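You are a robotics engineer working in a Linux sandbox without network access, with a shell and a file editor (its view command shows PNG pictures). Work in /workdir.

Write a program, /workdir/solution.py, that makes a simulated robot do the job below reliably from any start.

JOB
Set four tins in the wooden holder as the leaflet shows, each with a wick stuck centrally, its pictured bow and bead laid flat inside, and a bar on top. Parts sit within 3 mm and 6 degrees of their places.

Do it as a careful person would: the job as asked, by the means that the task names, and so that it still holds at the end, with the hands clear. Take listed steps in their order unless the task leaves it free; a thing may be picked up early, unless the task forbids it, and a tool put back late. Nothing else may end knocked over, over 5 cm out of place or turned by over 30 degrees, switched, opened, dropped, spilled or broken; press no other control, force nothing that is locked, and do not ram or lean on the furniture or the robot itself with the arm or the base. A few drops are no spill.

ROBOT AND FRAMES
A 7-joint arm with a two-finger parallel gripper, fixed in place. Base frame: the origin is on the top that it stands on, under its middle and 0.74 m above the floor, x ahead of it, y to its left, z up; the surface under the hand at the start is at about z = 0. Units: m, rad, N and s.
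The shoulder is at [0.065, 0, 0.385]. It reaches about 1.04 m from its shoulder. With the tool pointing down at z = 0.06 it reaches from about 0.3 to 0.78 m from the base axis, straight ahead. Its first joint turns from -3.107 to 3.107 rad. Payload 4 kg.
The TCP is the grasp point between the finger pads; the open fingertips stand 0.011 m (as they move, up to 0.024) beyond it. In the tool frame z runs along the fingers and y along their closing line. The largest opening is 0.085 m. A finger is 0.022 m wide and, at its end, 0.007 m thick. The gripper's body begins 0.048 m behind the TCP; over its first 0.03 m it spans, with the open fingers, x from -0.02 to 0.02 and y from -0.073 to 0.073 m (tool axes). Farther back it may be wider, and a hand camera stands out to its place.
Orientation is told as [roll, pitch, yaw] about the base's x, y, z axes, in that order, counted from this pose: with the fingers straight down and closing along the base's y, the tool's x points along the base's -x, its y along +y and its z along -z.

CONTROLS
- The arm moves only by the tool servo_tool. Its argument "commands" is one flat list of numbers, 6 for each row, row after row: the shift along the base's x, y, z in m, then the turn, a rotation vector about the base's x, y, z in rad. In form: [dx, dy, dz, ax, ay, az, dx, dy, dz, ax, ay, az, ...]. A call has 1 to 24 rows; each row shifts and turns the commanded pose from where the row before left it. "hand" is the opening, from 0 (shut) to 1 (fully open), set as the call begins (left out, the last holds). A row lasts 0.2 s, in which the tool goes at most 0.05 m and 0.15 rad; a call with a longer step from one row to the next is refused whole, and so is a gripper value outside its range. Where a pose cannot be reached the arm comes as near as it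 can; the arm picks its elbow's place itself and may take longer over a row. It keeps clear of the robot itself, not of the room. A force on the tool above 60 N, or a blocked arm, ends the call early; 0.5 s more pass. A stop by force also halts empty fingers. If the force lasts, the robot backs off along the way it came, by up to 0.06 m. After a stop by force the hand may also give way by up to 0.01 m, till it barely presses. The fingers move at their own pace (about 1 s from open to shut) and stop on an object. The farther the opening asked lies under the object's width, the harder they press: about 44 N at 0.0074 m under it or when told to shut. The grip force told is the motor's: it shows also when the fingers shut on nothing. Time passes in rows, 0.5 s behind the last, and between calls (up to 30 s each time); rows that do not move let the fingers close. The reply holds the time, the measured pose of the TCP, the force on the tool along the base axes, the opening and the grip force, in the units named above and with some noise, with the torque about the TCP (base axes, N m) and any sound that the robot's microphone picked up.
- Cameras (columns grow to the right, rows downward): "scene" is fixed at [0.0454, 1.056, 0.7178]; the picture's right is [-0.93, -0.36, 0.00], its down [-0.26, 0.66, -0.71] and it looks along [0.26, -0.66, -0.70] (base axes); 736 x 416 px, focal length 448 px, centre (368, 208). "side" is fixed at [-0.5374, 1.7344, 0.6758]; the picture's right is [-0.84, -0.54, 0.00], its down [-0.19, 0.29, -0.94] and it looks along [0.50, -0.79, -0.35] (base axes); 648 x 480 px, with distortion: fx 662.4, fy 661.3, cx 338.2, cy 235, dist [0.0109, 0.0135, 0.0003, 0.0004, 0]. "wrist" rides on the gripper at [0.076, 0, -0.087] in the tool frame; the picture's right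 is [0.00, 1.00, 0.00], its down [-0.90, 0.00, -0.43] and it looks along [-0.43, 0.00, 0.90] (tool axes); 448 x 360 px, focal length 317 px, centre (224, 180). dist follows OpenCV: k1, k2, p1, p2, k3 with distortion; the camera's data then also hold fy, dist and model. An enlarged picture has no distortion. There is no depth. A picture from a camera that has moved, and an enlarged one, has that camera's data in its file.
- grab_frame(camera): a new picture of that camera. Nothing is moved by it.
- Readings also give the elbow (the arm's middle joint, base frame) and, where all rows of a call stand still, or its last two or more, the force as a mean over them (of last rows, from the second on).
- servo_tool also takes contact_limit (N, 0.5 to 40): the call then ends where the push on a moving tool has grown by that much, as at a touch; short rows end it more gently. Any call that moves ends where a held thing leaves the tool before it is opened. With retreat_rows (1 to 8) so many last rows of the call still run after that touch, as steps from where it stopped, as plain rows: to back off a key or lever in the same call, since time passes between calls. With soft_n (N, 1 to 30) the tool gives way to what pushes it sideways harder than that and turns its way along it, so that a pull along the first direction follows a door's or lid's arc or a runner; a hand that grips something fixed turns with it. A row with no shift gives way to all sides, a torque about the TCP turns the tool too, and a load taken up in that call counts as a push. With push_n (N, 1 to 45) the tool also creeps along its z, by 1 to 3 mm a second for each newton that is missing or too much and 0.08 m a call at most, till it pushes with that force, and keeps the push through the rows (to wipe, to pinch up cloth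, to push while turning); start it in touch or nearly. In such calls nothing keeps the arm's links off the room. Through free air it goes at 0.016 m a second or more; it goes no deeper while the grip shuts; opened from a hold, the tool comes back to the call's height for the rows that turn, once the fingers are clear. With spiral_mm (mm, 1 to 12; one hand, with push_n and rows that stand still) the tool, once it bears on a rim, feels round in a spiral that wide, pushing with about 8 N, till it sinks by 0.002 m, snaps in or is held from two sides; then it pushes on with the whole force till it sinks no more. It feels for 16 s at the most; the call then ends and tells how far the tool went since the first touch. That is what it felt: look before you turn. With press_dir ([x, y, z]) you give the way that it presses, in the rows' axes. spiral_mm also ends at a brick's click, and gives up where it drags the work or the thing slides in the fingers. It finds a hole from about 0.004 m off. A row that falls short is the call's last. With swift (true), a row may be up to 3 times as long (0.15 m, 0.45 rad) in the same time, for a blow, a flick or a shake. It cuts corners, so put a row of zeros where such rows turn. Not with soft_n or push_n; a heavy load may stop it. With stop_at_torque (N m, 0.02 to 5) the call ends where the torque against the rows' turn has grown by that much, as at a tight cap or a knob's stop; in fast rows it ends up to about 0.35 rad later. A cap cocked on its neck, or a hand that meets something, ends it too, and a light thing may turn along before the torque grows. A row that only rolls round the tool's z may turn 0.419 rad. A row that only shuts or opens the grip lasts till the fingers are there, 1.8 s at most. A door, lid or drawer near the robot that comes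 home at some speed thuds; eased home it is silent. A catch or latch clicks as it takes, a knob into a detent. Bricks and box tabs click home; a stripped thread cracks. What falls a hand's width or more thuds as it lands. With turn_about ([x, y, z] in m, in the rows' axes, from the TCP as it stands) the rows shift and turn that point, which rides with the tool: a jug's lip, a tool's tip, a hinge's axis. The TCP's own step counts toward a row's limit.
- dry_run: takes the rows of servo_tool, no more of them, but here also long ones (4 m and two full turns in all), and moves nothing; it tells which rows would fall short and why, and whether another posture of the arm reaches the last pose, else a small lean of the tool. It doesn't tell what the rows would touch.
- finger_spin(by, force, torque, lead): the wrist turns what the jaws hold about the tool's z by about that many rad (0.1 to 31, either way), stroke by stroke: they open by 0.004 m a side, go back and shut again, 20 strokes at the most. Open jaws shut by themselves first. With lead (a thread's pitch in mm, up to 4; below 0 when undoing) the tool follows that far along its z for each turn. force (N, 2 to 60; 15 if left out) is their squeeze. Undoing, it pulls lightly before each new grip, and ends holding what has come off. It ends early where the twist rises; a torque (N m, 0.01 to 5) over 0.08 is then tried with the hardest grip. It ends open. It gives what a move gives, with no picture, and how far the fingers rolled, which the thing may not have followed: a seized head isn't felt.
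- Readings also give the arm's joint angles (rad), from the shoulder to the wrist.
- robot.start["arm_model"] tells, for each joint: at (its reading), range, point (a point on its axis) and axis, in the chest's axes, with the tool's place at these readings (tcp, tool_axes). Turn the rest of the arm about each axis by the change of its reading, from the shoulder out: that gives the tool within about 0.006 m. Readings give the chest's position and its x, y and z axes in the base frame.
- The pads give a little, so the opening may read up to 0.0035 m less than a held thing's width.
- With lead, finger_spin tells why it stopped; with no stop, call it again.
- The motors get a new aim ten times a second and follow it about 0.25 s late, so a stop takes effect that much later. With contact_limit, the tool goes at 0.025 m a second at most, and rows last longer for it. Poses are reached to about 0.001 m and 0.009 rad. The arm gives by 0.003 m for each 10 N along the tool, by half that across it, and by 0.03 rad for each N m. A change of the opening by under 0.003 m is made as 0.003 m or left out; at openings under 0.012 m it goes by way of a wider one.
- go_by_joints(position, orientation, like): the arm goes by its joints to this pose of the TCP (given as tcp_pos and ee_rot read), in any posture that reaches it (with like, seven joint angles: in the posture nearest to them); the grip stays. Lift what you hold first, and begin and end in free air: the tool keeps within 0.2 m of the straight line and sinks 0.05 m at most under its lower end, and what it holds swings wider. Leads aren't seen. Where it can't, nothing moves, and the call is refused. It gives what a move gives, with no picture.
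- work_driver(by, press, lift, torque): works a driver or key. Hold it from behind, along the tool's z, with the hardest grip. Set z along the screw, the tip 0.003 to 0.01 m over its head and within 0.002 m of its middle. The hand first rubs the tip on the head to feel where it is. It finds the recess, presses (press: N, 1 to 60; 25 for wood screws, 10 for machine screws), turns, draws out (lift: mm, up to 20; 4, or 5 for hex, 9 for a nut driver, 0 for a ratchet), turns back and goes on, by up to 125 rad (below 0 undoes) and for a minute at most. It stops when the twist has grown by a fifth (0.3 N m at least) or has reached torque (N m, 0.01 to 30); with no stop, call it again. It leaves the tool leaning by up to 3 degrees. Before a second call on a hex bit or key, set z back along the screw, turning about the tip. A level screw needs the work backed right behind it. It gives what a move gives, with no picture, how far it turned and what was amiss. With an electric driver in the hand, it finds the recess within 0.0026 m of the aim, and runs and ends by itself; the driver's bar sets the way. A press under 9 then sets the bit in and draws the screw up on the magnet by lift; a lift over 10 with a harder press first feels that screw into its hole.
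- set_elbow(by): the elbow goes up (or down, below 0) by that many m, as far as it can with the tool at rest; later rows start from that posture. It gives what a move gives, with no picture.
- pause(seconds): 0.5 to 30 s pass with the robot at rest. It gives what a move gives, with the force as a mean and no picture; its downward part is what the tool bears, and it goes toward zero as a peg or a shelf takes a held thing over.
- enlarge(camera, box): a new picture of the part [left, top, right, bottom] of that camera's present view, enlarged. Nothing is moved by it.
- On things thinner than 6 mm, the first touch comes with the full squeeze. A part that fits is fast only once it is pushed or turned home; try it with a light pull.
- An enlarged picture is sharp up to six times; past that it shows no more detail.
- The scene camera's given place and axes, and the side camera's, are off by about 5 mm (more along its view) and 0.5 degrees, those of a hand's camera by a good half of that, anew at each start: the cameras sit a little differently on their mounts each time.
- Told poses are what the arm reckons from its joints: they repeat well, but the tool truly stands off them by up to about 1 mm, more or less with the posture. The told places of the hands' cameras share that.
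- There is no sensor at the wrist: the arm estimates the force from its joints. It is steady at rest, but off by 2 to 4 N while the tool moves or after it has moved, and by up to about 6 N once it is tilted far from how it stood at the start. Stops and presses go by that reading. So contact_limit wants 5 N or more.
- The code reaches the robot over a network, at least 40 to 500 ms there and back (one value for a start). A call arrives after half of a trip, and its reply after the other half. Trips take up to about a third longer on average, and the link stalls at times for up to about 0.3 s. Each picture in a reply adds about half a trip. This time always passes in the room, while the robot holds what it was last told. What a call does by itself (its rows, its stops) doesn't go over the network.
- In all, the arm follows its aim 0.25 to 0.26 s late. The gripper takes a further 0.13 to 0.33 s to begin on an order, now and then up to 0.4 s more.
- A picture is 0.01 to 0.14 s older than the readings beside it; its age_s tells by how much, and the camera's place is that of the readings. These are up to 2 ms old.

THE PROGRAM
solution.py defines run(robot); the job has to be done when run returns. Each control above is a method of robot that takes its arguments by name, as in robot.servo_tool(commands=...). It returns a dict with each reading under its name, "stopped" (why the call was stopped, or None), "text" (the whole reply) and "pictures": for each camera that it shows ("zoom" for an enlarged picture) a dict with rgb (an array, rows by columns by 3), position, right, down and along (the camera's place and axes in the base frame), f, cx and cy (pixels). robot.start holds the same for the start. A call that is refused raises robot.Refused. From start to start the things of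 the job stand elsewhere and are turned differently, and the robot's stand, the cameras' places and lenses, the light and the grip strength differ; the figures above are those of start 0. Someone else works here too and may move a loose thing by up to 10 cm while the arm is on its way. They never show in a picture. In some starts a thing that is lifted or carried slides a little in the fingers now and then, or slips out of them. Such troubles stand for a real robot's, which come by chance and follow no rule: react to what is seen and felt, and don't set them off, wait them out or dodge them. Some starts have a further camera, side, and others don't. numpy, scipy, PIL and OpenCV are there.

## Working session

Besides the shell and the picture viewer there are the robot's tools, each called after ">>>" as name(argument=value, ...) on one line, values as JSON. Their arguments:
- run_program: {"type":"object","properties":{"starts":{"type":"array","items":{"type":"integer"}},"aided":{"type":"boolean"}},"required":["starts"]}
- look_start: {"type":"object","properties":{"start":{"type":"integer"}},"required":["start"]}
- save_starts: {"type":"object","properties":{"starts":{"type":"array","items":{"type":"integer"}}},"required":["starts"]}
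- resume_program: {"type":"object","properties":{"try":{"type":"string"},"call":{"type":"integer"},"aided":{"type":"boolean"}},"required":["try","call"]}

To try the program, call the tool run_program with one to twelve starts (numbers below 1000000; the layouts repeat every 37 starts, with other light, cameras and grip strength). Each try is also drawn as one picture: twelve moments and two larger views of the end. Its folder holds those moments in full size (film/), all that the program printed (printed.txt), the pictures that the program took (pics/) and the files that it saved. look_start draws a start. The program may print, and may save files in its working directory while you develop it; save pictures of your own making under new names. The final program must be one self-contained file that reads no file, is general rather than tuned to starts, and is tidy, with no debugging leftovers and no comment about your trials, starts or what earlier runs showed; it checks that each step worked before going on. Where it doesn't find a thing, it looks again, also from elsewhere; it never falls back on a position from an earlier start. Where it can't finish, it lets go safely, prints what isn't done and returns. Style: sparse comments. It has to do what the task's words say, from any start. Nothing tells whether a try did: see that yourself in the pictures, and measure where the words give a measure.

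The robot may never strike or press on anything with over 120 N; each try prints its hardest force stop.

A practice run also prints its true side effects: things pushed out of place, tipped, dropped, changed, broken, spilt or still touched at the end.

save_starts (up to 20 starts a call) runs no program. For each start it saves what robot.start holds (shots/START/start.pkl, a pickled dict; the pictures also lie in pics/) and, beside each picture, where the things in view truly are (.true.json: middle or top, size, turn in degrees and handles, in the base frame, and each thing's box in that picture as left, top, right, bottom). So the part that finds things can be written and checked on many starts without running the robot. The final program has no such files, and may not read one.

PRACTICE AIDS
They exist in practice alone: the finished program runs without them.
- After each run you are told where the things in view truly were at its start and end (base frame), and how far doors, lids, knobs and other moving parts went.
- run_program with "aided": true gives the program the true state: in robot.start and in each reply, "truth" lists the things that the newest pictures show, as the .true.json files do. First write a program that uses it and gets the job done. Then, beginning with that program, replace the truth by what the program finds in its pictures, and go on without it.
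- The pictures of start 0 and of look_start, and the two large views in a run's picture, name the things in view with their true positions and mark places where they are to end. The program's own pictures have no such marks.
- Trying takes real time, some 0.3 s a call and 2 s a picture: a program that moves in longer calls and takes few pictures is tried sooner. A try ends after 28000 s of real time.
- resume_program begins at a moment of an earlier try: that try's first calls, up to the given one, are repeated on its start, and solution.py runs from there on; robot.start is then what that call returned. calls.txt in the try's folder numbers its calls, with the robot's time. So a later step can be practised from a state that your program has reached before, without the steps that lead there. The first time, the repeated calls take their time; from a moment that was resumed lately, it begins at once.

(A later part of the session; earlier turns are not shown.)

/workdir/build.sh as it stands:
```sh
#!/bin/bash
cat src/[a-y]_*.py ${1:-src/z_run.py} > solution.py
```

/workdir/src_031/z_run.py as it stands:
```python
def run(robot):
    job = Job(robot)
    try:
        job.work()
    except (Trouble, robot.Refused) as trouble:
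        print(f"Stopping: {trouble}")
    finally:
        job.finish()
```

```bash
cd /workdir && sed -n 1,430p src/g_job.py
```

```text
# ---------------------------------------------------------------- the job

# The places along the holder's x, from the middle of a pocket. A bow lies flat only when it is clear of the
# wick's tab, so the wick and the bow each give way by a part of what is allowed.
PLACE = {"tin": 0.0, "wick": 0.0, "bow": 0.00935, "bead": -0.0126, "bar": 0.0}
WICK_OUT, BOW_DROP, BOW_OUTMOST, BOW_CLEAR, BEAD_CLEAR = -0.0018, 0.0104, 0.0117, 0.0132, 0.0117
BAR_SEAT = TIN_H - 0.002
GOOD_FIT = {"tin": 0.55, "wick": 0.45, "bow": 0.55, "bead": 0.55, "bar": 0.4}


class Slid(Trouble):
    """The part is still held, but no longer as it was taken."""


class Gone(Trouble):
    """A part that was put in its place is not to be seen there."""

    def __init__(self, part):
        super().__init__(f"the {part.kind} is not in its place")
        self.part = part


class Job:
    def __init__(self, robot):
        self.robot, self.arm = robot, Arm(robot)
        self.mount = np.zeros(7)
        self.world = None
        self.done = {kind: [None] * 4 for kind in ("tin", "wick", "bow", "bead", "bar")}
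        self.play = np.zeros((4, 3))  # how far each tin stands off the middle of its pocket
        self.held = self.grip = None
        self.ghosts, self.surveys, self.patience = [], 0, 6
        self.fetched, self.unchecked, self.setbacks = {}, set(), Counter()

    # ---- looking

    def picture(self):
        return View(self.robot.grab_frame(camera="wrist")["pictures"]["wrist"], self.arm.gap).mounted(self.mount)

    def enlarged(self, box):
        return self.robot.enlarge(camera="wrist", box=[int(round(x)) for x in box])["pictures"]["zoom"]

    def sharp_picture(self):
        h, w = self.robot.start["pictures"]["wrist"]["rgb"].shape[:2]
        tiles = [[self.enlarged([x, y, x + w / 2, y + h / 2]) for x in (0, w / 2)] for y in (0, h / 2)]
        return View(stitch(tiles), self.arm.gap).mounted(self.mount)

    def close_up(self, point, half):
        lens = self.robot.start["pictures"]["wrist"]
        size = np.array(lens["rgb"].shape[1::-1], float)
        d = CAMERA_AXES @ (self.arm.pose.into(point) - CAMERA_AT) - self.mount[:3]
        reach = size / 2 * np.clip(2 * lens["f"] * half / d[2] / size[1], 1 / 6, 1)
        middle = np.clip([lens["cx"], lens["cy"]] + lens["f"] * d[:2] / d[2], reach, size - reach)
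        return View(self.enlarged([*(middle - reach), *(middle + reach)]), self.arm.gap).mounted(self.mount)

    def refit(self, part, views, **options):
        if part.kind == "wick":
            return fit_wick(views, part, **options)
        if part.kind in ("bow", "bead"):
            return fit_trinket(views, part, self.world.palette, self.world.of("wick"), **options)
        return (fit_tin if part.kind == "tin" else fit_bar)(views, part, **options)

    def look_at(self, part, **options):
        """The part as the hand's camera shows it from where the hand is."""
        view = self.close_up(part.middle, {"tin": 0.038, "wick": 0.034, "bar": 0.046}.get(part.kind, 0.02))
        if self.held and self.held.kind != part.kind:
            view.hide(hull_points(self.in_hand()))
        if part.kind == "wick":
            options = {"lift": 0.0003, "held": self.held is not None, **options}
        return self.refit(part, [view], **options)

    def go_look(self, point, slants, unlike=()):
        """Takes the camera to the handiest place over a point; gives the level part of its line of sight."""
        clearance, options = self.world.obstacles(), []
        for (rank, slant), side in itertools.product(enumerate(np.radians(slants)), all_round()):
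            pose, way = camera_pose(point, 0.205, side, slant), np.sin(slant) * unit(side)
            if within_reach(pose):
                likeness = sum(3 * ramp(np.linalg.norm(way - other), 0.55, 0.1) for other in unlike)
                options.append((strain(pose) + 0.15 * abs(pose.twist - self.arm.twist) + 0.2 * rank + likeness, pose, way))
        for _, pose, way in sorted(options, key=lambda option: option[0]):
            if clearance(pose, self.arm.gap) > 0.012:
                self.travel(pose)
                return way
        raise Trouble("there is no place to look from")

    def look_round(self, point, half, count=2):
        """Close-ups of a place from several sides."""
        views, ways = [], []
        for _ in range(count):
            ways.append(self.go_look(point, (-25, 25, -15, 15, 0), ways))
            views.append(self.close_up(point, half))
        return views

    def inspect(self, k):
        """Looks straight down at pocket k and measures what is in it against its label."""
        holder, tin, label = self.world.holder, self.done["tin"][k], self.world.holder.out(LABELS[k], HOLDER_TOP)
        self.arm.open_to(FULL_GAP)
        self.go_look(self.world.pocket(k) - 0.003 * unit(holder.yaw) * bool(self.done["bow"][k]), (0,))
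        view = self.close_up(label, 0.036)
        pixel = find_label(view, holder, k)
        if pixel is None:
            raise Trouble("a label is not where it was")
        off, view = view.ray_to(pixel, HOLDER_TOP) - label, self.close_up(tin.middle, 0.034)
        for kind in ("bar", "tin", "wick", "bow", "bead"):
            part, covered = self.done[kind][k] or self.stray(kind, k), self.done["bar"][k] is not None
            if not part or (covered and kind == "wick"):
                continue
            seen = self.measure(replace(part, foot=part.foot + off), self.close_up(part.middle, 0.05) if kind == "bar" else view, tin)
            if seen.score < GOOD_FIT[kind]:
                if part.placed and not (covered and kind in ("bow", "bead")):
                    raise Gone(part)
                part.flat = False
                continue
            if not part.placed:
                self.world.parts = [p for p in self.world.parts if p.kind != kind or apart(p.foot, seen.foot) > 0.012] + [part]
                part.placed, self.done[kind][k] = True, part
            shift = at_height(seen.foot - off - part.foot, 0.0)
            for rider in [p for p in self.contents(k) if p.kind != "bar"] if part is tin else [part]:
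                rider.foot = rider.foot + shift
            part.yaw, part.score, part.flat = seen.yaw, seen.score, seen.flat
            if kind == "bar":
                view.hide(hull_points(seen))
        self.play[k] = tin.foot - self.world.pocket(k)

    def stray(self, kind, k):
        """A part that was lost sight of on its way to or from pocket k, as it would lie there."""
        part = self.fetched.get((kind, k))
        if not part or part in self.world.parts or kind == "wick" or not self.done["wick"][k]:
            return None
        return replace(part, foot=self.aim(kind, k), yaw=self.world.holder.yaw + np.pi / 2 * (kind == "bar"), placed=False)

    def measure(self, part, view, tin):
        """A part of a pocket, from above; a bow or a bead is searched for all over the tin."""
        if part.kind == "wick":
            return fit_tip(view, part)
        seen = self.refit(part, [view])
        if seen.score < 0.75 and part.kind in ("bow", "bead"):
            seen = max(seen, self.refit(spot_in_tin(view, tin, part, self.world.palette), [view]), key=lambda fit: fit.score)
        return replace(seen, flat=part.kind != "bead" or sees_through(view, seen))

    def overview(self, holder):
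        """Pictures of the bench round the holder from well above everything; each call takes others."""
        arm, views = self.arm, []
        arm.open_to(FULL_GAP)
        self.check(arm.shift(max(0.0, 0.31 - arm.pose.p[2]) * UP, 0.04))
        stand = np.vstack([shell(*STAND, 0.02), shell(*POLE, 0.02)])
        frame = Frame(holder.origin, holder.yaw + 0.3 * np.sin(2.0 * self.surveys))
        for row, y in enumerate((-0.32, -0.16, 0.0, 0.16, 0.31)):
            for x in (0.19, 0.0, -0.19)[::1 - 2 * (row % 2)]:
                options = []
                for side, slant in itertools.product(all_round(), np.radians([0, 10, -10, 20, -20, 30, -30])):
                    pose = camera_pose(frame.out([x, y]), 0.41 / np.cos(slant), side, slant)
                    pose = pose.moved(max(0.0, 0.285 - lowest(pose, body_boxes(arm.gap) + finger_boxes(arm.gap))) * UP)
                    over_bench = min(apart(pose.wrist + SHOULDER, p) for p in np.linspace(SHOULDER, holder.origin, 5)) < 0.3
                    if within_reach(pose) and over_bench and apart(pose.p, holder.origin) < 0.42:
                        habit = 0.15 * abs(pose.twist - 0.8 * np.sin(2.5 * self.surveys)) + 0.1 * abs(pose.twist - arm.twist)
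                        options.append((4 * abs(slant) + habit, pose))
                for _, pose in sorted(options, key=lambda option: option[0]):
                    path = sweep(arm.pose, arm.twist, pose)
                    if all(box_gap(p.into(stand), body_boxes(arm.gap)) > 0.03 for p in path[len(path) // 3:]):
                        arm.follow(path)
                        arm.raise_elbow()
                        arm.rest(1)
                        views.append(self.sharp_picture())
                        break
        self.surveys += 1
        return views

    def find_the_holder(self):
        arm, picture = self.arm, self.robot.start["pictures"]["scene"]
        for swing in (0.4, -0.8, 0.0):
            holder, score = find_holder(View(picture), SHOULDER, 0.8, 0.004, np.radians(np.arange(0, 360, 4)))
            if score > 0.72:
                return holder
            self.check(arm.shift(max(0.0, 0.33 - arm.pose.p[2]) * UP, 0.04))
            aside = carried(arm.pose, Part("", SHOULDER), SHOULDER, swing)
            self.check(arm.follow(line(arm.pose, aside)))
            picture = self.robot.grab_frame(camera="scene")["pictures"]["scene"]
        raise Trouble("the holder was not found")

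    def get_bearings(self):
        """Finds the holder, calibrates the hand's camera on its labels and maps the bench."""
        holder = self.find_the_holder()
        views = self.overview(holder)
        matches = [find_holder(view, holder.origin, 0.04, 0.0015, holder.yaw + np.radians(quarter + np.arange(-6, 6.1, 1.5)))
                   for view in showing(views, holder.origin)[:3] for quarter in (0, 90, 180, 270)]
        holder = max(matches, key=lambda match: match[1])[0]
        self.apply(*calibrate(views, holder), views)
        self.world = World(views, self.holder)
        near, clearance = [], self.world.obstacles()
        for twist, slant, distance, aside in ((0, 0, 0.27, 0), (1.3, -0.35, 0.3, 0.03), (2.4, -0.05, 0.25, 0),
                                              (1.2, 0.1, 0.36, -0.09), (0, -0.45, 0.3, 0), (-1.2, 0.1, 0.33, 0.09),
                                              (-2.4, -0.27, 0.28, 0), (-1.4, 0, 0.24, 0)):
            side = heading(holder.origin - SHOULDER) + twist
            pose = camera_pose(Frame(holder.origin, side).out([-0.02, aside], HOLDER_TOP), distance, side, slant)
            if within_reach(pose) and clearance(pose, FULL_GAP) > 0.02:
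                self.travel(pose)
                near.append(self.picture())
        self.apply(*calibrate(views + near, self.holder), views)
        self.world.holder = self.holder
        self.world.map(views)
        self.take_stock(views)

    def apply(self, mount, holder, views):
        self.mount, self.holder, self.arm.level = mount, holder, mount[6]
        self.arm.note(self.arm.reply)
        for view in views:
            view.mounted(mount)

    def look_again(self):
        views = self.overview(self.world.holder)
        self.world.map(views)
        self.take_stock(views)

    def take_stock(self, views):
        """Lists anew all the parts that are not in their places."""
        world, untouched = self.world, [bead for bead in self.world.of("bead") if bead.flat]
        world.parts = [part for part in world.parts if part.placed]
        area, palette = world.area, world.palette

        def fitted(spots):
            spots = [replace(p, foot=at_height(p.foot, world.floor(p.foot))) for p in spots if not world.cluttered(p.foot)]
            return [self.refit(p, showing(views, p.foot + 0.01 * UP)[:4]) for p in spots[:150]]

        def grounded(wick):
            floor = world.floor(wick.foot)
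            flat = abs(wick.foot[2] - floor) < 0.0025 and wick.axis[2] > np.cos(0.05)
            return replace(wick, foot=at_height(wick.foot, floor)) if flat else wick

        def keep(found, most=4):
            for part in sorted(found, key=lambda part: -part.score):
                others = world.of(part.kind)
                known = any(apart(part.middle, other.middle) < 0.009 for other in others + self.ghosts)
                if part.score > GOOD_FIT[part.kind] and len(others) < most and not known:
                    world.parts.append(part)

        keep(fitted(spot_tins(views, area, palette)))
        keep(fitted(spot_bars(views, area, palette, world.holder)))
        if len(world.of("wick")) < 4:
            keep([grounded(wick) for wick in fitted(spot_standing_wicks(views, area, palette)) if wick.score > 0.55])
        if len(world.of("wick")) < 4:
            keep([fit_lying_wick(showing(views, wick.middle)[:4], wick)
                  for wick in spot_lying_wicks(views, area, palette) if not world.cluttered(wick.middle)])
        keep(fitted(spot_trinkets(views, area, palette, world.holder)), most=12)
        for bead in world.of("bead", placed=False) if self.surveys > 1 else ():
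            bead.flat = any(apart(bead.foot, other.foot) < 0.002 for other in untouched)

    # ---- moving

    def check(self, stopped):
        if stopped:
            raise Trouble(f"the arm was stopped: {stopped}")

    def load(self):
        if self.held is None:
            return []
        local = self.grip.pose.into(np.vstack([body_points(self.held), self.held.foot]))
        return [(local.min(0), local.max(0))]

    def fly(self, goal):
        """Goes to a pose no higher than the things on the way demand."""
        arm, load, clearance = self.arm, self.load(), self.world.obstacles([self.held], berth=0.008)
        for height in np.arange(min(arm.pose.p[2], goal.p[2], 0.33), 0.34, 0.012):
            up, over = arm.pose.above(height), goal.above(height)
            if all(clearance(pose, arm.gap, load) > 0.007 and lowest(pose, finger_boxes(arm.gap) + load) > 0.012
                   for steps in (1, 3) for pose in sweep(up, arm.twist, over, steps)):
                break
        self.check(arm.follow(line(arm.pose, up) + [up] + sweep(up, arm.twist, over) + [over] + line(over, goal)))
        arm.raise_elbow()

    def travel(self, goal):
        arm, bearing = self.arm, heading(self.world.holder.origin - SHOULDER)
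        for _ in range(3):
            if arm.flipped:
                self.fly(Pose(at_height(SHOULDER + 0.37 * unit(bearing), 0.2), tool_axes(bearing + np.clip(arm.twist, -2.5, 2.5))))
                self.check(arm.unflip())
            self.fly(goal)
            if arm.at(goal, 0.06, 0.3) and not arm.at(goal, 0.002, 0.015):
                self.check(arm.follow(line(arm.pose, goal)))
            if arm.at(goal, 0.005, 0.05) and not arm.flipped:
                break
        if not arm.at(goal, 0.005, 0.05):
            raise Trouble("the arm did not reach its pose")

    def approach(self, goal, way, last=0.008):
        """Goes along `way` to `last` before a pose and lines up with it there."""
        before = goal.moved(-last * way)
        self.check(self.arm.follow(line(self.arm.pose, before, 0.015)))
        self.check(self.arm.settle(before))

    def close_in(self, goal):
        """Goes down beside a pose and then sideways into it, to be exact along the holder's x."""
        arm, way = self.arm, -unit(self.world.holder.yaw)
        self.check(arm.shift(at_height(goal.p - 0.0016 * way - arm.pose.p, 0.0)))
        self.approach(goal.moved(-0.0016 * way), -UP, 0.0)
        self.check(arm.glide(goal, way))

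    def feel(self, by):
        """Goes on gently; tells whether that ended at a touch. A true touch stops the hand twice, or holds it back."""
        arm, way = self.arm, by / np.linalg.norm(by)
        goal, touch = arm.pose.p + by, None
        while arm.shift(by, 0.003, contact_limit=5):
            if self.held and not self.holding():
                raise Trouble(f"the {self.held.kind} slipped out")
            left = (goal - arm.pose.p) @ way
            if left < 0.0015 or (touch is not None and touch - left < 0.001):
                return True
            by, touch = left * way, left
        left = (goal - arm.pose.p) @ way
        if left > 0.0016:
            self.check(arm.shift(-left * way))
        return left > 0.0016

    def holding(self):
        return abs(self.arm.gap - self.grip.width) < (0.0012 if self.grip.width < 0.01 else 0.0022)

    # ---- taking

    def aim(self, kind, k):
        """Where a part is to go in pocket k: halfway between what the pocket and what the tin ask for."""
        if kind == "tin":
            return self.world.pocket(k)
        tin = self.done["tin"][k]
        frame, floor = Frame(tin.foot - self.play[k] / 2, self.world.holder.yaw), tin.foot[2] + TIN_FLOOR
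        if kind == "wick":
            return frame.out([WICK_OUT, 0], floor)
        x, y = frame.into(self.done["wick"][k].foot)
        if kind == "bar":
            return frame.out([0.8 * x, y], tin.foot[2] + BAR_SEAT)
        if kind == "bead":
            return frame.out([min(x - BEAD_CLEAR, -0.012), frame.into(tin.foot)[1]], floor)
        return frame.out([min(x + BOW_CLEAR, BOW_OUTMOST), y / 2], floor)

    def places(self, part, grip, k):
        """How the part may end in pocket k, as (foot, yaw)."""
        yaws = {"tin": all_round(), "bow": [0.0], "bar": [np.pi / 2, -np.pi / 2],
                "wick": part.yaw - heading(grip.pose.axes[:, 0]) + np.array([np.pi / 2, -np.pi / 2]),
                "bead": [part.yaw - heading(grip.pose.p - part.foot)]}[part.kind]
        return [(self.aim(part.kind, k), self.world.holder.yaw + yaw) for yaw in yaws]

    def best_pose(self, part, grip, places, skip=()):
        """The easiest of the poses that bring the part to one of the places, with its cost and place."""
        clearance, best = self.world.obstacles([part, *skip]), (np.inf, None, None)
        poses = [(carried(grip.pose, part, *place), place) for place in places]
        for pose, place in sorted(poses, key=lambda option: strain(option[0])):
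            if strain(pose) < best[0] and within_reach(pose) and within_reach(pose.moved(0.06 * UP)):
                rises = (0.012, 0.03) if part.kind != "tin" and self.world.on_holder(place[0]) else (0, 0.025)
                cost = strain(pose) + risk(min(clearance(pose.moved(rise * UP), grip.wide) for rise in rises))
                best = min(best, (cost, pose, place), key=lambda option: option[0])
        return best

    def sight(self, k):
        """Looks at the tin of pocket k from where the hand is; what is in the tin goes with it."""
        tin = self.done["tin"][k]
        before = tin.foot
        self.update(tin, self.look_at(tin))
        for part in self.contents(k)[1:]:
            part.foot = part.foot + tin.foot - before
        return tin

    def contents(self, k):
        return [parts[k] for parts in self.done.values() if parts[k]]

    def plan(self, parts, k):
        """The part and grip that promise the safest way to pocket k; with k None, to anywhere."""
        options = [(grip.cost + strain(grip.pose) + (0 if grip.direct else 2), part, grip)
                   for part in parts for grip in GRIPS[part.kind](part, self.world)
                   if within_reach(grip.pose) and within_reach(grip.hover)]
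        clearances, rated = {part: self.world.obstacles([part]) for part in parts}, []
        for cost, part, grip in sorted(options, key=lambda option: option[0]):
            if len(rated) >= 4 and cost > sorted(option[0] for option in rated)[3]:
                break
            lifted = 0.004 * (part.lying and not grip.rights)
            cost += risk(min(clearances[part](grip.pose.backed(back), grip.wide) for back in (lifted, 0.02, 0.04, 0.065)))
            if grip.direct and k is not None:
                placing = self.best_pose(part, grip, self.places(part, grip, k), self.contents(k))[0]
                grip.direct = placing < 4
                cost += placing if grip.direct else 2
            rated.append((cost, part, grip))
        for cost, part, grip in sorted(rated, key=lambda option: option[0])[:12]:
            if cost < 14 and self.arm.can_follow(sweep(self.arm.pose, self.arm.twist, grip.hover)[::2] + [grip.hover, grip.pose]):
                return part, grip
        raise Trouble(f"there is no way to take a {parts[0].kind}")

    def update(self, part, seen):
        if seen.score < GOOD_FIT[part.kind]:
            raise Trouble(f"a {part.kind} is not where it was")
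        part.foot, part.yaw, part.axis, part.score = seen.foot, seen.yaw, seen.axis, seen.score

    def study(self, wick):
        """Makes sure of a lying wick from near by."""
        seen = fit_lying_wick(self.look_round(wick.middle, 0.06), wick)
        if seen.score < GOOD_FIT["wick"]:
            self.ghosts.append(wick)
        self.update(wick, seen)

    def take(self, parts, k):
        arm = self.arm
        part, grip = self.plan(parts, k)
        if part.lying:
            self.study(part)
            part, grip = self.plan([part], k)
        for _ in range(3):
            arm.open_to(grip.wide)
            self.travel(grip.hover)
            planned = replace(part)
            self.update(part, self.look_at(part))
            grip.pose = carried(grip.pose, planned, at_height(part.foot, planned.foot[2]), part.yaw)
            if apart(part.foot, planned.foot) < 0.003 and abs(wrap(part.yaw - planned.yaw)) < 0.12:
                break
            part, grip = self.plan([part], k)
        else:
            raise Trouble(f"a {part.kind} does not hold still")
        way = grip.pose.axes[:, 2]
        self.approach(grip.pose, way, {"tin": 0.02, "wick": 0.012 if part.lying else 0.026}.get(part.kind, 0.014))
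        touched = self.feel(grip.pose.p - arm.pose.p)
        if part.lying and grip.pose.into(part.middle)[2] > 0 and not touched and lowest(grip.pose, finger_boxes(0.0023)) < self.world.floor(part.middle) + 0.001:
            touched = self.feel(-0.002 * UP)
        if touched and arm.pose.p[2] - grip.pose.p[2] > 0.003:
            arm.shift(-0.05 * way)
            raise Trouble(f"something is in the way of a {part.kind}")
        self.check(arm.shift(0.0005 * UP) if touched else arm.settle(grip.pose))
        arm.open_to(grip.squeeze)
        arm.rest(2)
        self.held, self.grip = part, grip
        if not self.holding():
            self.let_go()
            raise Trouble(f"the grip on a {part.kind} failed")
        grip.pose = arm.pose
        self.check(arm.shift(0.012 * UP, 0.006))
        self.check(arm.shift(-0.03 * way, 0.015))
```

```bash
cd /workdir && sed -n 430,840p src/g_job.py; cat src/z_run.py; cat exp/dev.py
```

```text
        self.check(arm.shift(-0.03 * way, 0.015))
        if not self.holding():
            raise Trouble(f"the {part.kind} slipped out")

    def in_hand(self):
        """Where the held part would be if it had stayed as it was taken."""
        part, spin = self.held, self.arm.pose.axes @ self.grip.pose.axes.T
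        return replace(part, foot=self.arm.pose.out(self.grip.pose.into(part.foot)), axis=spin @ part.axis,
                       yaw=heading(spin @ unit(part.yaw)))

    def line_up(self, foot, yaw=None):
        """Looks at the held part; gives the pose that brings it to its place."""
        expected = self.in_hand()
        seen = self.look_at(expected)
        if not self.holding():
            raise Trouble(f"the {seen.kind} slipped out")
        slack = 0.002 if seen.kind in ("bow", "bead") else 0.004
        if seen.score < 0.8 * GOOD_FIT[seen.kind] or apart(seen.foot, expected.foot) > slack:
            raise Slid(f"the {seen.kind} has slid in the fingers")
        return carried(self.arm.pose, replace(seen, foot=at_height(seen.foot, expected.foot[2])), foot,
                       seen.yaw if yaw is None else yaw)

    def release(self, by):
        """Opens the fingers by so much, and by more if they stay on the part."""
        arm, before = self.arm, self.arm.gap
        self.held = None
        for extra in (0.0, 0.0015, 0.003):
            arm.open_to(before + by + extra)
            arm.rest(1)
            if arm.gap > min(before + 0.002, FULL_GAP - 0.001):
                break

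    def let_go(self, by=None):
        self.release(by or max(self.grip.wide - self.grip.width, 0.005))
        self.check(self.arm.shift(-0.065 * self.arm.pose.axes[:, 2], 0.012))

    # ---- putting down

    def free_spots(self, part):
        """Bare places on the bench with room all round, the handiest first."""
        world = self.world
        spots = world.holder.out(lattice((-0.3, -0.3), (0.3, 0.3), 0.02))
        taken = np.vstack([world.fixtures, world.furniture] + [body_points(p) for p in world.parts if p is not part])
        room = cKDTree(taken[:, :2]).query(spots[:, :2])[0] - (0.03 if part.kind in ("tin", "bar") or part.lying else 0.01)
        out = np.linalg.norm((spots - SHOULDER)[:, :2], axis=1)
        costs = (4 * ramp(room, 0.07 if part.lying else 0.045, 0.01) + 10 * np.maximum(abs(out - 0.47) - 0.1, 0)
                 + 2 * np.linalg.norm(spots - part.foot, axis=1) + np.linalg.norm(spots - world.holder.origin, axis=1))
        return [spots[k] for k in np.argsort(costs) if room[k] > 0.012 and not world.cluttered(spots[k])
                and world.floor(spots[k]) == 0]

    def park(self):
        """Sets the held part down on the bench, where it can be taken in a better grip."""
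        arm, part, grip = self.arm, self.held, self.grip
        goal, height = part, 0.0
        if grip.rights:
            spin = Rotation.align_vectors([UP], [part.axis])[0].as_matrix()
            grip = replace(grip, pose=Pose(part.foot + spin @ (grip.pose.p - part.foot), spin @ grip.pose.axes))
            goal = replace(part, axis=UP.copy())
        elif part.lying:
            height = max(TAB_R, part.foot[2] - lowest(grip.pose, finger_boxes(grip.width)))
        best = (np.inf, None, None)
        for rank, spot in enumerate(self.free_spots(part)[:40:3]):
            places = [(at_height(spot - goal.lying * WICK_H / 2 * unit(a), height + 0.0007), a) for a in all_round(12)]
            if goal.lying or part.kind in ("bow", "bar"):
                places = [place for place in places if self.handy(replace(goal, foot=place[0], yaw=place[1]))]
            cost, pose, place = self.best_pose(goal, grip, places, [part])
            best = min(best, (cost + 0.05 * rank, pose, place), key=lambda option: option[0])
            if best[0] < 0.3 + 0.05 * rank:
                break
        if best[0] > 4:
            raise Trouble(f"there is no room to set a {part.kind} down")
        _, pose, (foot, yaw) = best
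        self.travel(pose.moved(0.025 * UP))
        self.approach(pose, -UP, 0.01)
        self.feel(pose.p - (0.003 if part.kind == "bead" else 0) * UP - arm.pose.p)
        part.flat = part.kind != "bead"
        if goal.lying:
            part.foot, part.yaw, part.axis = at_height(foot, TAB_R), yaw, np.cos(0.12) * unit(yaw) - np.sin(0.12) * UP
        else:
            part.foot, part.yaw, part.axis = at_height(foot, 0.0), yaw, UP.copy()
        self.let_go()

    def handy(self, part):
        """Whether a part that lay so could be taken in the grip that it needs next."""
        if part.lying:
            part = replace(part, foot=at_height(part.foot, TAB_R), axis=np.cos(0.12) * unit(part.yaw) - np.sin(0.12) * UP)
        clearance = self.world.obstacles([self.held])
        return any((grip.direct or grip.rights) and within_reach(grip.pose) and within_reach(grip.hover)
                   and strain(grip.pose) < 0.3 and min(clearance(p, grip.wide) for p in (grip.pose, grip.hover)) > 0.005
                   for grip in GRIPS[part.kind](part, self.world))

    def carry_over(self, k, rise):
        """Brings the held part above its place in pocket k; gives that place."""
        _, pose, place = self.best_pose(self.held, self.grip, self.places(self.held, self.grip, k), self.contents(k))
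        if pose is None:
            raise Slid(f"the {self.held.kind} cannot reach its place in this grip")
        self.travel(pose.moved(rise * UP))
        return place

    def touch_down(self, k):
        """Sets the held wick on the tin's floor until it is seen to stand in its place there."""
        arm = self.arm
        self.sight(k)
        goal = self.line_up(self.aim("wick", k))
        for attempt in range(5):
            self.close_in(goal.moved(0.003 * UP))
            if not self.feel(-0.009 * UP) or abs(arm.pose.p[2] - goal.p[2]) > 0.005:
                raise Slid("the wick does not meet the tin's floor where it should")
            self.sight(k)
            aim = self.aim("wick", k)
            seen = self.look_at(replace(self.in_hand(), foot=at_height(self.in_hand().foot, aim[2])))
            if seen.score < 0.36:
                raise Slid("the wick has slid in the fingers")
            if inside(Frame(aim, self.world.holder.yaw).into(seen.foot), np.array([0.0004, 0.0009]) * (1 + attempt / 3)):
                break
            goal = arm.pose.moved(at_height(aim - seen.foot, 0.0))
            if attempt < 4:
                self.check(arm.shift(0.002 * UP))
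        return at_height(seen.foot, aim[2])

    def put_tin(self, k):
        arm = self.arm
        foot, _ = self.carry_over(k, 0.02)
        goal = self.line_up(foot)
        self.approach(goal, -UP, 0.011)
        self.feel(goal.p - 0.002 * UP - arm.pose.p)
        if arm.pose.p[2] > goal.p[2] + 0.003:
            raise Slid("the tin does not go into its pocket")
        self.let_go(0.01)
        return foot, 0.0

    def put_wick(self, k):
        self.carry_over(k, 0.035)
        for attempt in range(4):
            try:
                foot = self.touch_down(k)
            except Trouble:
                foot = at_height(self.in_hand().foot, self.aim("wick", k)[2])
                if not self.holding() or not self.lifts_tin(k):
                    raise
                break
            self.check(self.arm.shift(-(0.0015 + 0.0004 * attempt) * UP, 0.001))
            self.arm.rest(12)
            if self.lifts_tin(k):
                break
        else:
            raise Slid("the wick does not stick")
        self.let_go(0.012)
        return foot, 0.0

    def lifts_tin(self, k):
        """Lifts the held wick a little; if the tin comes up with it, sets that down again."""
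        arm, tin, low = self.arm, self.done["tin"][k], self.arm.pose
        self.check(arm.shift(0.011 * UP, 0.002))
        view, merits = [self.close_up(tin.middle, 0.042)], []
        for by in (arm.pose.p - low.p, 0.0):
            seen = fit_rim(view, replace(tin, foot=tin.foot + by), (0.002, 0.001))
            merits.append(seen.score - apart(seen.foot, tin.foot + by) / 0.005)
        if merits[0] > merits[1]:
            self.check(arm.shift(low.p + 0.0012 * UP - arm.pose.p, 0.002))
        return merits[0] > merits[1]

    def put_bow(self, k):
        """The fingers straddle the wick and drop the bow from as low as they fit into the tin."""
        arm = self.arm
        _, yaw = self.carry_over(k, 0.064)
        tin = self.sight(k)
        foot = Frame(tin.foot, yaw).out([BOW_DROP, 0], tin.foot[2] + TIN_FLOOR)
        goal = self.line_up(foot + 0.0095 * UP, yaw)
        self.approach(goal, -UP, 0.056)
        self.approach(goal, -UP, 0.018)
        if self.feel(goal.p - arm.pose.p) and arm.pose.p[2] > goal.p[2] + 0.004:
            raise Slid("the bow does not go into the tin")
        for _ in range(3):
            self.release(0.003)
            arm.open_to(0.016)
            if arm.gap < 0.019:
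                break
        self.check(arm.shift(0.065 * UP, 0.012))
        return foot, yaw

    def put_bead(self, k):
        """The fingers stay just above the bow. With the tin's wall close behind them, they open by the least they can."""
        arm = self.arm
        self.carry_over(k, 0.064)
        self.sight(k)
        foot = self.aim("bead", k)
        self.close_in(self.line_up(foot + 0.0034 * UP))
        if not self.holding():
            raise Trouble("the bead slipped out")
        self.release(0.004)
        self.check(arm.shift(0.012 * UP + 0.001 * unit(self.world.holder.yaw), 0.003))
        self.check(arm.shift(0.058 * UP, 0.012))
        return foot, 0.0

    def put_bar(self, k):
        """The least push on the tin would set its bead rolling, so the bar is let go just above the rim."""
        arm, wick = self.arm, self.done["wick"][k]
        _, yaw = self.carry_over(k, 0.042)
        self.sight(k)
        foot = self.aim("bar", k)
        goal = self.line_up(foot + 0.0022 * UP, yaw)
        self.close_in(goal.moved((wick.foot[2] + WICK_H + 0.001 - foot[2]) * UP))
        if self.feel((goal.p[2] - arm.pose.p[2]) * UP) and arm.pose.p[2] > goal.p[2] + 0.003:
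            self.check(arm.shift(0.035 * UP))
            raise Slid("the bar does not go over the wick")
        self.let_go(0.004)
        return foot, yaw

    # ---- checking and correcting

    def twist_off(self, part):
        """How far a part is turned from its place."""
        yaw = part.yaw - self.world.holder.yaw
        return {"bow": wrap(yaw), "bar": wrap(2 * yaw - np.pi) / 2}.get(part.kind, 0.0)

    def misfit(self, part, k):
        """The share of what is allowed that a part is off its place, by the pocket or by the tin."""
        if not part.flat:
            return np.inf
        place = self.done["tin"][k].foot + PLACE[part.kind] * unit(self.world.holder.yaw)
        off = max(apart(part.foot, place), apart(part.foot, place - self.play[k]))
        return max(np.hypot(off, 0.0013 * (part.kind == "bow")) / 0.003, abs(self.twist_off(part)) / np.radians(6))

    def bow_lies_well(self, k, strict):
        bow, wick = self.done["bow"][k], self.done["wick"][k]
        clear = apart(bow.foot, wick.foot) > min(BOW_CLEAR, apart(self.aim("bow", k), wick.foot)) - 0.00025
        return clear and self.misfit(bow, k) < (0.9 if strict else 0.97) and abs(self.twist_off(bow)) < np.radians(3.5 if strict else 4.5)

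    def drag(self, k):
        """Presses the fingertips on the bow, astride the wick, and draws it toward its place."""
        arm, bow, wick = self.arm, self.done["bow"][k], self.done["wick"][k]
        shift = at_height(self.aim("bow", k) - bow.foot, 0.0)
        way = shift / np.linalg.norm(shift)
        slips_off_tab = 0.0005 * (apart(bow.foot, wick.foot) < 0.0122 and shift @ way > 0.0012)
        shift, spin = way * min(0.004, shift @ way - slips_off_tab), np.clip(-self.twist_off(bow), -0.25, 0.25)
        along = heading(bow.foot + shift / 2 - wick.foot) - spin / 2
        spot = bow.foot + 0.0055 * unit(along) + (BOW_H - 0.0002) * UP
        poses = [pad_on(spot, tool_axes(along + flip), 0.0105, edge) for flip, edge in ((0, PAD_HALF), (np.pi, -PAD_HALF))]
        start = min(poses, key=lambda pose: strain(pose) + 0.05 * abs(pose.twist - arm.twist) + 9 * (not within_reach(pose)))
        arm.open_to(0.0105)
        self.travel(start.moved(0.056 * UP))
        self.approach(start.moved(-0.001 * way), -UP, 0.004)
        self.check(arm.shift(0.0007 * way))
        if self.feel(-0.008 * UP):
            goal = carried(arm.pose, bow, bow.foot + shift, bow.yaw + spin)
            self.check(arm.shift(-0.0009 * UP))
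            halfway = Pose(at_height(goal.p - 0.5 * shift, arm.pose.p[2]), goal.axes)
            if abs(spin) > 0.02 or shift @ way > 0.002:
                self.check(arm.follow(line(arm.pose, halfway, 0.001)))
            self.check(arm.glide(goal, way))
            bow.foot, bow.yaw = bow.foot + shift, bow.yaw + spin
        self.check(arm.shift(0.06 * UP, 0.016))

    def roll(self, bead, by):
        """Rolls a bead along under the shut fingertips; tells whether there was room for that."""
        arm, top, clearance = self.arm, bead.foot + BEAD_H * UP, self.world.obstacles([bead])
        starts = [pad_on(top - by / 2, tool_axes(heading(by) + flip), 0.0) for flip in (0, np.pi)]
        starts = [pose for pose in starts if all(within_reach(p) and clearance(p, 0.0) > 0.003 for p in (pose, pose.moved(2 * by)))]
        if not starts or self.world.floor(bead.foot + by + 0.008 * normal(by)) != bead.foot[2]:
            return False
        start = min(starts, key=lambda pose: strain(pose) + 0.05 * abs(pose.twist - arm.twist))
        arm.open_to(0.0)
        self.travel(start.moved(0.02 * UP))
        self.approach(start, -UP, 0.004)
        self.feel(-0.008 * UP)
        self.check(arm.shift(-0.0006 * UP))
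        self.check(arm.shift(2 * by, 0.002))
        self.check(arm.shift(0.003 * UP, 0.001))
        self.check(arm.shift(0.03 * UP))
        bead.foot = bead.foot + by
        return True

    def stand_up(self, bead):
        """Rolls a bead until its hole is upright; tells whether there was room for that."""
        top = UP
        for _ in range(10):
            self.arm.open_to(FULL_GAP)
            views = self.look_round(bead.middle, 0.02, 3)
            self.update(bead, self.refit(bead, views))
            bore = fit_bore([(view, self.refit(bead, [view]).middle) for view in views])
            if bore[2] > 0.98:
                bead.flat = True
                return True
            top = -bore if bore[2] >= 0 and bore @ top < 0 else bore
            way, angle = -unit(heading(top)), min(np.arccos(top[2]), np.pi / 2)
            if not self.roll(bead, way * angle * (BEAD_R - 0.0002)):
                return False
            top = turn(angle * np.cross(UP, way)) @ top
        raise Trouble("a bead does not come upright")

    def withdraw(self, k, *kinds):
        """Counts these parts of pocket k as loose again."""
        for kind in kinds:
            if self.done[kind][k]:
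                self.done[kind][k].placed, self.done[kind][k] = False, None

    def confirm(self, k):
        """Measures what is in pocket k. A bow is drawn into its place; a bead or a bar that is amiss is done anew."""
        self.inspect(k)
        bow, bead, bar = (self.done[kind][k] for kind in ("bow", "bead", "bar"))
        if any(part and self.misfit(part, k) > most for part, most in ((bow, 1.0), (bead, 0.97), (bar, 0.95))):
            self.withdraw(k, "bar" if bar else "bead")
        for attempt in range(8):
            if not bow or bead or bar or self.bow_lies_well(k, attempt < 3):
                break
            self.drag(k)
            self.inspect(k)

    # ---- the steps

    def loose(self, kind, k):
        parts = self.world.of(kind, placed=False)
        if kind in ("bow", "bead"):
            inks = self.world.palette.inks[kind]

            def unlike(part, ink):
                return np.linalg.norm((part.tone - ink)[1:])

            parts = [part for part in parts if unlike(part, inks[k]) < min(0.45, 0.1 + min(unlike(part, ink) for ink in inks))]
        return parts

    def in_the_way(self, k):
        """The uppermost loose part in pocket k, or in or on its tin."""
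        margin = -0.004 if self.done["tin"][k] else 0.005
        parts = [part for part in self.world.parts if not part.placed and part.kind != "tin"
                 and np.linalg.norm((body_points(part) - self.world.pocket(k))[:, :2], axis=1).min() < TIN_R + margin]
        return sorted(parts, key=lambda part: -part.foot[2])[:1]

    def unload(self):
        """Puts down what is still held and gets the hand clear; tells whether a part was set down in good order."""
        arm = self.arm
        if self.held and self.holding():
            try:
                self.check(arm.shift(0.02 * UP))
                self.park()
                return True
            except Trouble:
                arm.shift(-max(0.0, lowest(arm.pose, finger_boxes(arm.gap) + self.load())) * UP, 0.004, contact_limit=5)
                arm.open_to(arm.gap + 0.004)
        self.held = None
        arm.shift(0.04 * UP)
        return False

    def put(self, kind, k):
        """Fetches a part for pocket k; tells whether it went there, or only to where it is handier."""
        blocking = self.in_the_way(k)
        parts = blocking or self.loose(kind, k)
        if not parts:
            raise Trouble(f"no {kind} was found")
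        ready = not blocking and (parts[0].flat or self.stand_up(parts[0]))
        self.take(parts[:1] if kind == "bead" else parts, k if ready else None)
        part = self.held
        if part.kind == kind:
            self.fetched[kind, k] = part
        if not ready or not self.grip.direct:
            self.park()
            if blocking and self.done["tin"][k]:
                self.unchecked.add(k)
            return False
        part.foot, part.yaw = getattr(self, "put_" + kind)(k)
        part.axis, part.placed, self.done[kind][k] = UP.copy(), True, part
        return True

    def step(self, kind, k):
        """Puts a part in its place, unless it is there, and checks its pocket."""
        try:
            if self.done[kind][k] or self.put(kind, k):
                self.unchecked.add(k)
                self.confirm(k)
                self.unchecked.discard(k)
        except Trouble as trouble:
            print(f"{kind} {k + 1}: {trouble}")
            self.setbacks[kind, k] += 1
            if self.setbacks[kind, k] >= self.patience:
                raise Trouble(f"{kind} {k + 1} could not be put in") from trouble
            if isinstance(trouble, Gone):
                self.withdraw(k, *list(self.done)[list(self.done).index(trouble.part.kind):])
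            if self.done["tin"][k]:
                self.unchecked.add(k)
            if not self.unload():
                self.look_again()

    def work(self):
        """Goes by the leaflet's order, and looks into each tin once more at the end."""
        tries, reviewed = Counter(), False
        while True:
            tasks = [(kind, k) for k in sorted(self.unchecked) for kind in list(self.done)[::-1] if self.done[kind][k]]
            tasks += [(kind, k) for kind, k in itertools.product(self.done, range(4)) if not self.done[kind][k]]
            if not tasks and reviewed:
                return
            if not tasks:
                self.unchecked, reviewed = set(range(4)), True
                continue
            tries[tasks[0]] += 1
            if tries[tasks[0]] > 20:
                raise Trouble(f"{tasks[0][0]} {tasks[0][1] + 1} does not come right")
            self.step(*tasks[0])

    def finish(self):
        self.unload()
        self.arm.shift(max(0.0, 0.2 - self.arm.pose.p[2]) * UP, 0.03)
        undone = [f"{kind} {k + 1}" for kind, parts in self.done.items() for k, part in enumerate(parts)
                  if not part or self.misfit(part, k) > 1]
        print("Not done: " + ", ".join(undone) if undone else "All four tins are ready.")


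def run(robot):
    job = Job(robot)
    try:
        job.get_bearings()
        job.work()
    except (Trouble, robot.Refused) as trouble:
        print(f"Stopping: {trouble}")
    finally:
        job.finish()
import time, pickle
np.set_printoptions(suppress=True, linewidth=200, precision=2)
class PK(pickle.Pickler):
    def persistent_id(self,o):
        if isinstance(o,type) and globals().get(o.__name__) is o: return o.__name__
class UP_(pickle.Unpickler):
    def persistent_load(self,name): return globals()[name]
import builtins
class Proxy:
    def __init__(s,r): s.r,s.n,s.truth=r,0,None
    def __getattr__(s,k):
        f=getattr(s.r,k)
        if k in('start','Refused'): return f
        def g(**kw):
            s.n+=1; rep=f(**kw)
            if k not in('enlarge','grab_frame','dry_run'):
                c=np.reshape(kw.get('commands',[0]*6),(-1,6))
                builtins.print(s.n,f"{rep['clock']:.0f}s",k[:5],len(c),np.round(c.sum(0)*1000,1),'->',np.round(np.array(rep['tcp_pos'])*1000,1),np.round(np.array(rep['ee_rot'])*1000),'q',np.round(rep['joint angles'],2),'F',np.round(rep['wrist_force']),rep['finger_gap'],(rep['stopped'] or '')[:60],file=TRACE,flush=True)
            if rep.get('truth') and k in('enlarge','grab_frame'): s.truth=rep['truth']
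            return rep
        return g
def run(robot):
    global TRACE; TRACE=open('trace.txt','w')
    robot=Proxy(robot)
    if 'STATES' in globals():
        globals()['STATE']=STATES[min(STATES,key=lambda t:abs(t-robot.r.start['clock']))]
        robot.start=dict(robot.r.start,pictures={'wrist':dict(rgb=np.zeros((360,448,3)),f=316.9,cx=224.,cy=180.)})
    job = Job(robot); t0=time.time(); LOG=open('log.txt','w'); VIEWS=[]
    def log(*a): print(f'{job.arm.reply["clock"]:.0f}s', *a, file=LOG, flush=True)
    def loc(p):
        h=job.world.holder
        return f'{p.kind} {np.append(h.into(p.foot),p.foot[2])*1000} yaw {np.degrees(wrap(p.yaw-h.yaw)):.1f}'+(f' ax {p.axis}' if p.kind=='wick' else '')+f' sc {p.score:.2f}'
    def hook(obj,name,after):
        f=getattr(obj,name)
        def g(*a,**k):
            r=f(*a,**k); after(r,*a,**k); return r
        setattr(obj,name,g)
    hook(job,'take_stock',lambda r,v:(log('STOCK',round(time.time()-t0),*['\n    '+loc(p) for p in job.world.parts if not p.placed]),pickle.dump(([(x.rgb.clip(0,255).astype(np.uint8),x.told,x.f,x.centre,x.gap) for x in v],job.mount,job.holder.origin,job.holder.yaw),open(f'survey{job.surveys}.pkl','wb'))))
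    hook(job,'apply',lambda r,m,h,v:log('mount',m*1000,h.origin*1000,np.degrees(h.yaw)))
    hook(job,'plan',lambda r,ps,k:log('PLAN',k,loc(r[0]),'cost',round(r[1].cost,2),'direct',r[1].direct,'rights',r[1].rights,'lean',np.degrees(r[1].pose.tilt).round(),'twist',round(r[1].pose.twist,2),'w',r[1].wide))
    n=[0]
    def true(p):
        T=robot.truth; T=T.get('things',[]) if isinstance(T,dict) else T or []
        T=[t for t in T if p.kind==t['name'].split()[-1]]
        if not T: return ''
        t=min(T,key=lambda t:apart(t['centre'],p.middle)); h=job.world.holder
        if apart(t['centre'],p.middle)>0.03: return ''
        return f"TRUE {np.append(h.into(np.array(t['centre'])),t['centre'][2])*1000} yaw {np.degrees(wrap(np.radians(t['yaw']+90)-h.yaw)):.0f} tilt {t['tilt']}"
    def seen(r,p,**k): log('  look #%d'%n[0],loc(r),'d',np.round(job.world.holder.into(r.foot)-job.world.holder.into(p.foot),5)*1000,round(np.degrees(wrap(r.yaw-p.yaw)),1),true(r))
    step=job.step; job.true=true
    def dumped(kind,k):
        PK(open(f'state_{kind}{k}_{robot.n}.pkl','wb')).dump({a:getattr(job,a) for a in('mount','world','done','holder','ghosts','surveys','play')}); step(kind,k)
    job.step=dumped
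    hook(job,'look_at',seen)
    def keep(r,*a): VIEWS.append((r.rgb.astype(np.uint8),r.told,r.f,r.centre,r.gap)); n[0]=len(VIEWS)-1
    hook(job,'close_up',keep)
    hook(job,'feel',lambda r,by:log('  feel',by*1000,r,'z',round(job.arm.pose.p[2]*1000,1),'F',job.arm.force))
    hook(job,'take',lambda r,*a:log('  took gap',job.arm.gap,job.arm.reply['grip_force'],'q',np.round(job.arm.reply['joint angles'],1)))
    hook(job,'lifts_tin',lambda r,k:log('  lifts',r))
    hook(job.arm,'glide',lambda r,g,w:log('  glide left',round((g.p-job.arm.pose.p)@w*1000,2)))
    def insp(r,k):
        f=Frame(job.world.pocket(k),job.holder.yaw)
        log('INSPECT #%d'%n[0],k,*[f"| {p.kind} {f.into(p.foot)*1000} {np.degrees(job.twist_off(p)):.1f} m{job.misfit(p,k):.2f} s{p.score:.2f}"+(' t'+true(p).split()[-1] if true(p) else '') for p in job.contents(k)])
    hook(job,'inspect',insp)
    hook(job.arm,'unflip',lambda r:log('  UNFLIP',job.arm.reply['joint angles']))
    hook(job,'roll',lambda r,b,by:log('  W roll',r,by*1000,true(b)[-9:]))
    hook(job,'stand_up',lambda r,b:log('  W stood',r,true(b)[-9:]))
    hook(job,'withdraw',lambda r,k,*a:log('  W withdraw',k,a))
    hook(job,'park',lambda r:log('  parked'))
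    hook(job,'study',lambda r,w:log('  studied',loc(w)))
    hook(job.arm,'note',lambda r,rep:r and log('  STOP',r[:150],'gap',rep['finger_gap']))
    hook(job.arm,'can_follow',lambda r,p:r or log('  dry run says no'))
    globals()['print']=lambda *a,**k:(builtins.print(*a,**k), k.get('file') or builtins.print('!!',*a,file=LOG,flush=True))
    try:
        if 'STATE' in globals():
            import io,zlib,base64
            job.__dict__.update(UP_(io.BytesIO(zlib.decompress(base64.b64decode(STATE)))).load())
            job.arm.level=job.mount[6]; job.arm.note(job.arm.reply); job.arm.rest(1)
            experiment(job,log)
        else: job.get_bearings(); job.work()
    except (Trouble, robot.Refused) as trouble:
        print(f"Stopping: {trouble}")
    finally:
        job.finish()
        pickle.dump((VIEWS,job.mount,job.holder.origin,job.holder.yaw),open('views.pkl','wb'))
        print('real',round(time.time()-t0))
```

View /workdir/start0/pics/000_scene.png

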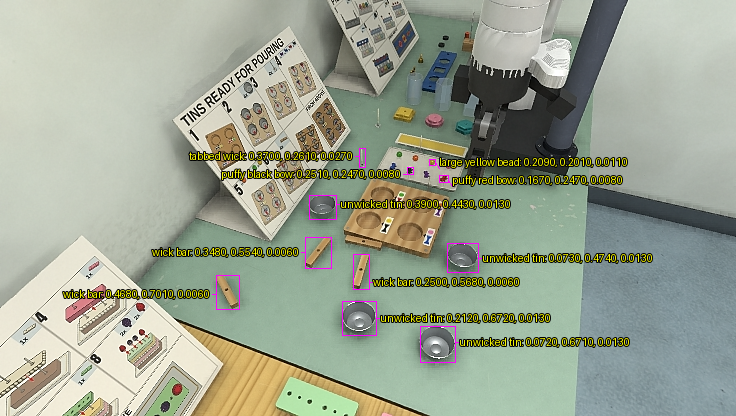

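```bash
cd /workdir && ls; ls exp; ls runs | tail -15; cat vv.py; cat ed.py; cat res.sh; cat cl; nproc; free -g
```

```text
an1.py
an2.py
base.py
build.sh
cl
e0.npy
ed.py
exp
last
lg
lib.py
mk4.sh
pics
res.sh
runs
shots
solution.py
src
src_031
src_bak_042
src_bak_065
start0
t7.py
t_b.py
t_b4.py
t_bore.py
t_bore2.py
t_tin.py
t_tin2.py
t_w.py
t_wall.py
tools.py
tr
vv.py
b1.py
b2.py
bead.py
bias.py
bond.py
cont.py
d1.py
dev.py
drag.py
flip.py
leaf.py
lobes.py
lobes2.py
r1.py
r2.py
stick.py
survey.py
tell.py
v.py
w2.py
w3.py
w4.py
w5.py
watch.py
x1.py
x2.py
x3.py
x4.py
067_start8
068_start8
069_start8
070_start10
070_start2
070_start3
070_start5
070_start6
070_start8
071_start0
071_start1
071_start11
071_start4
071_start7
071_start9
from lib import *
from tools import *
def views(run):
    V,mount,o,yaw=pickle.load(open(run+'/views.pkl','rb'))
    return [mk(v,mount) for v in V],Frame(o,yaw)
def mk(v,mount):
    rgb,told,f,c,gap=v
    return View(dict(rgb=rgb,position=told[0],right=told[1][0],down=told[1][1],along=told[1][2],f=f,cx=c[0]+.5,cy=c[1]+.5),gap).mounted(mount)
def survey(run,n=1):
    V,mount,o,yaw=pickle.load(open(f'{run}/survey{n}.pkl','rb'))
    return [mk(v,mount) for v in V],Frame(o,yaw)
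def bgr(v,mask=False):
    im=v.rgb.clip(0,255).astype(np.uint8)[:,:,::-1].copy()
    if mask:
        cs,_=cv2.findContours(np.uint8(v.free<.5),cv2.RETR_LIST,cv2.CHAIN_APPROX_NONE); cv2.drawContours(im,cs,-1,(0,0,255),1)
    return im
def dots(im,v,pts,col=(0,255,0)):
    for p in v.project(pts): cv2.circle(im,tuple(int(round(x*8)) for x in p),8,col,-1,cv2.LINE_AA,3)
    return im
import re
np.set_printoptions(suppress=True,precision=2,linewidth=200)
def looks(run):
    V,h=views(run); L={}
    for l in open(run+'/log.txt'):
        m=re.search(r'look #(\d+) (\w+) \[(.*?)\] yaw (\S+)(?: ax \[(.*?)\])?',l)
        if m:
            x=np.array(m[3].split(),float)/1000
            L[int(m[1])]=Part(m[2],h.out(x[:2],x[2]),h.yaw+np.radians(float(m[4])),np.array(m[5].split(),float) if m[5] else UP)
    return V,h,L
def show(run,ks,cols=3,scale=1.0,marks=True):
    V,h,L=looks(run); ims=[]
    for k in ks:
        im=bgr(V[k],marks)
        if k in L and marks: dots(im,V[k],body_points(L[k]))
        cv2.putText(im,str(k),(3,14),0,.5,(0,255,255)); ims.append(im)
    montage(ims,cols,scale=scale)
def crop(v,p,half,out=330):
    c=v.project(p); r=half*v.scale(p); s=out/2/r
    M=np.array([[s,0,out/2-s*c[0]],[0,s,out/2-s*c[1]]])
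    im=cv2.warpAffine(bgr(v),M,(out,out),flags=cv2.INTER_CUBIC)
    def mark(P,col=(0,255,0)):
        for q in v.project(P)*s+M[:,2]: cv2.circle(im,tuple(int(x) for x in q),1,col,-1)
        return im
    return im,mark
def sub(f,a,b,n=1):
    p=f'/workdir/src/{f}.py'; s=open(p).read()
    assert s.count(a)>=1, ('missing',f,a[:70])
    assert n!=1 or s.count(a)==1, ('dup',f,a[:70])
    open(p,'w').write(s.replace(a,b))
def fn(f,name,new):
    """replace def/class block by name"""
    import re
    p=f'/workdir/src/{f}.py'; L=open(p).read().split('\n')
    idx=[i for i,l in enumerate(L) if re.match(r'\s*(def|class) '+name+r'\b',l)]
    assert len(idx)==1,(name,idx)
    i=idx[0]; ind=len(L[i])-len(L[i].lstrip()); j=i+1
    while j<len(L) and (not L[j].strip() or len(L[j])-len(L[j].lstrip())>ind): j+=1
    while not L[j-1].strip(): j-=1
    if not new.strip():
        while j<len(L) and not L[j].strip(): j+=1
        L[i:j]=[]
    else: L[i:j]=new.strip('\n').split('\n')
    open(p,'w').write('\n'.join(L))
#!/bin/bash
# res.sh RUN "STARTS" KINDk EXPFILE
./build.sh exp/dev.py; cat $4 >> solution.py; echo 'STATES={}' >> solution.py
for s in $2; do f=$(ls runs/$1_start$s/state_$3_*.pkl | head -1); n=${f##*_}; n=${n%.pkl}; echo $f
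python - >> solution.py <<P
import zlib,base64,re
t=[l for l in open('runs/$1_start$s/trace.txt') if int(l.split()[0])<=$n][-1].split()[1][:-1]
print('STATES[%s]='%t,base64.b64encode(zlib.compress(open('$f','rb').read())))
P
done; ls -la solution.py
#!/bin/bash
# cl RUN START FROM TO [width]
F='s/ 0.0 m/ m/g; s/ s[01]\.[0-9]*//g; s/INSPECT/I/; s/: the arm was stopped: stopped//; s/; the commanded.*//; s/ direct True rights False//; s/ rights False//; s/ q \[.*//; s/ lean \[ *-*0\. *-*0\. *-*0\.\]//'
awk -v a=$3 -v b=$4 '/^[0-9]+s/{t=$1+0} t>=a && t<=b' runs/$1_start$2/log.txt | grep -vE "^[0-9]+s +(${SKIP:-glide|feel|look #|STOP|took})" | tr -s ' ' | sed "$F" | cut -c1-${5:-200}
2
               total        used        free      shared  buff/cache   available
Mem:               3           0           3           0           0           3
Swap:              0           0           0
```

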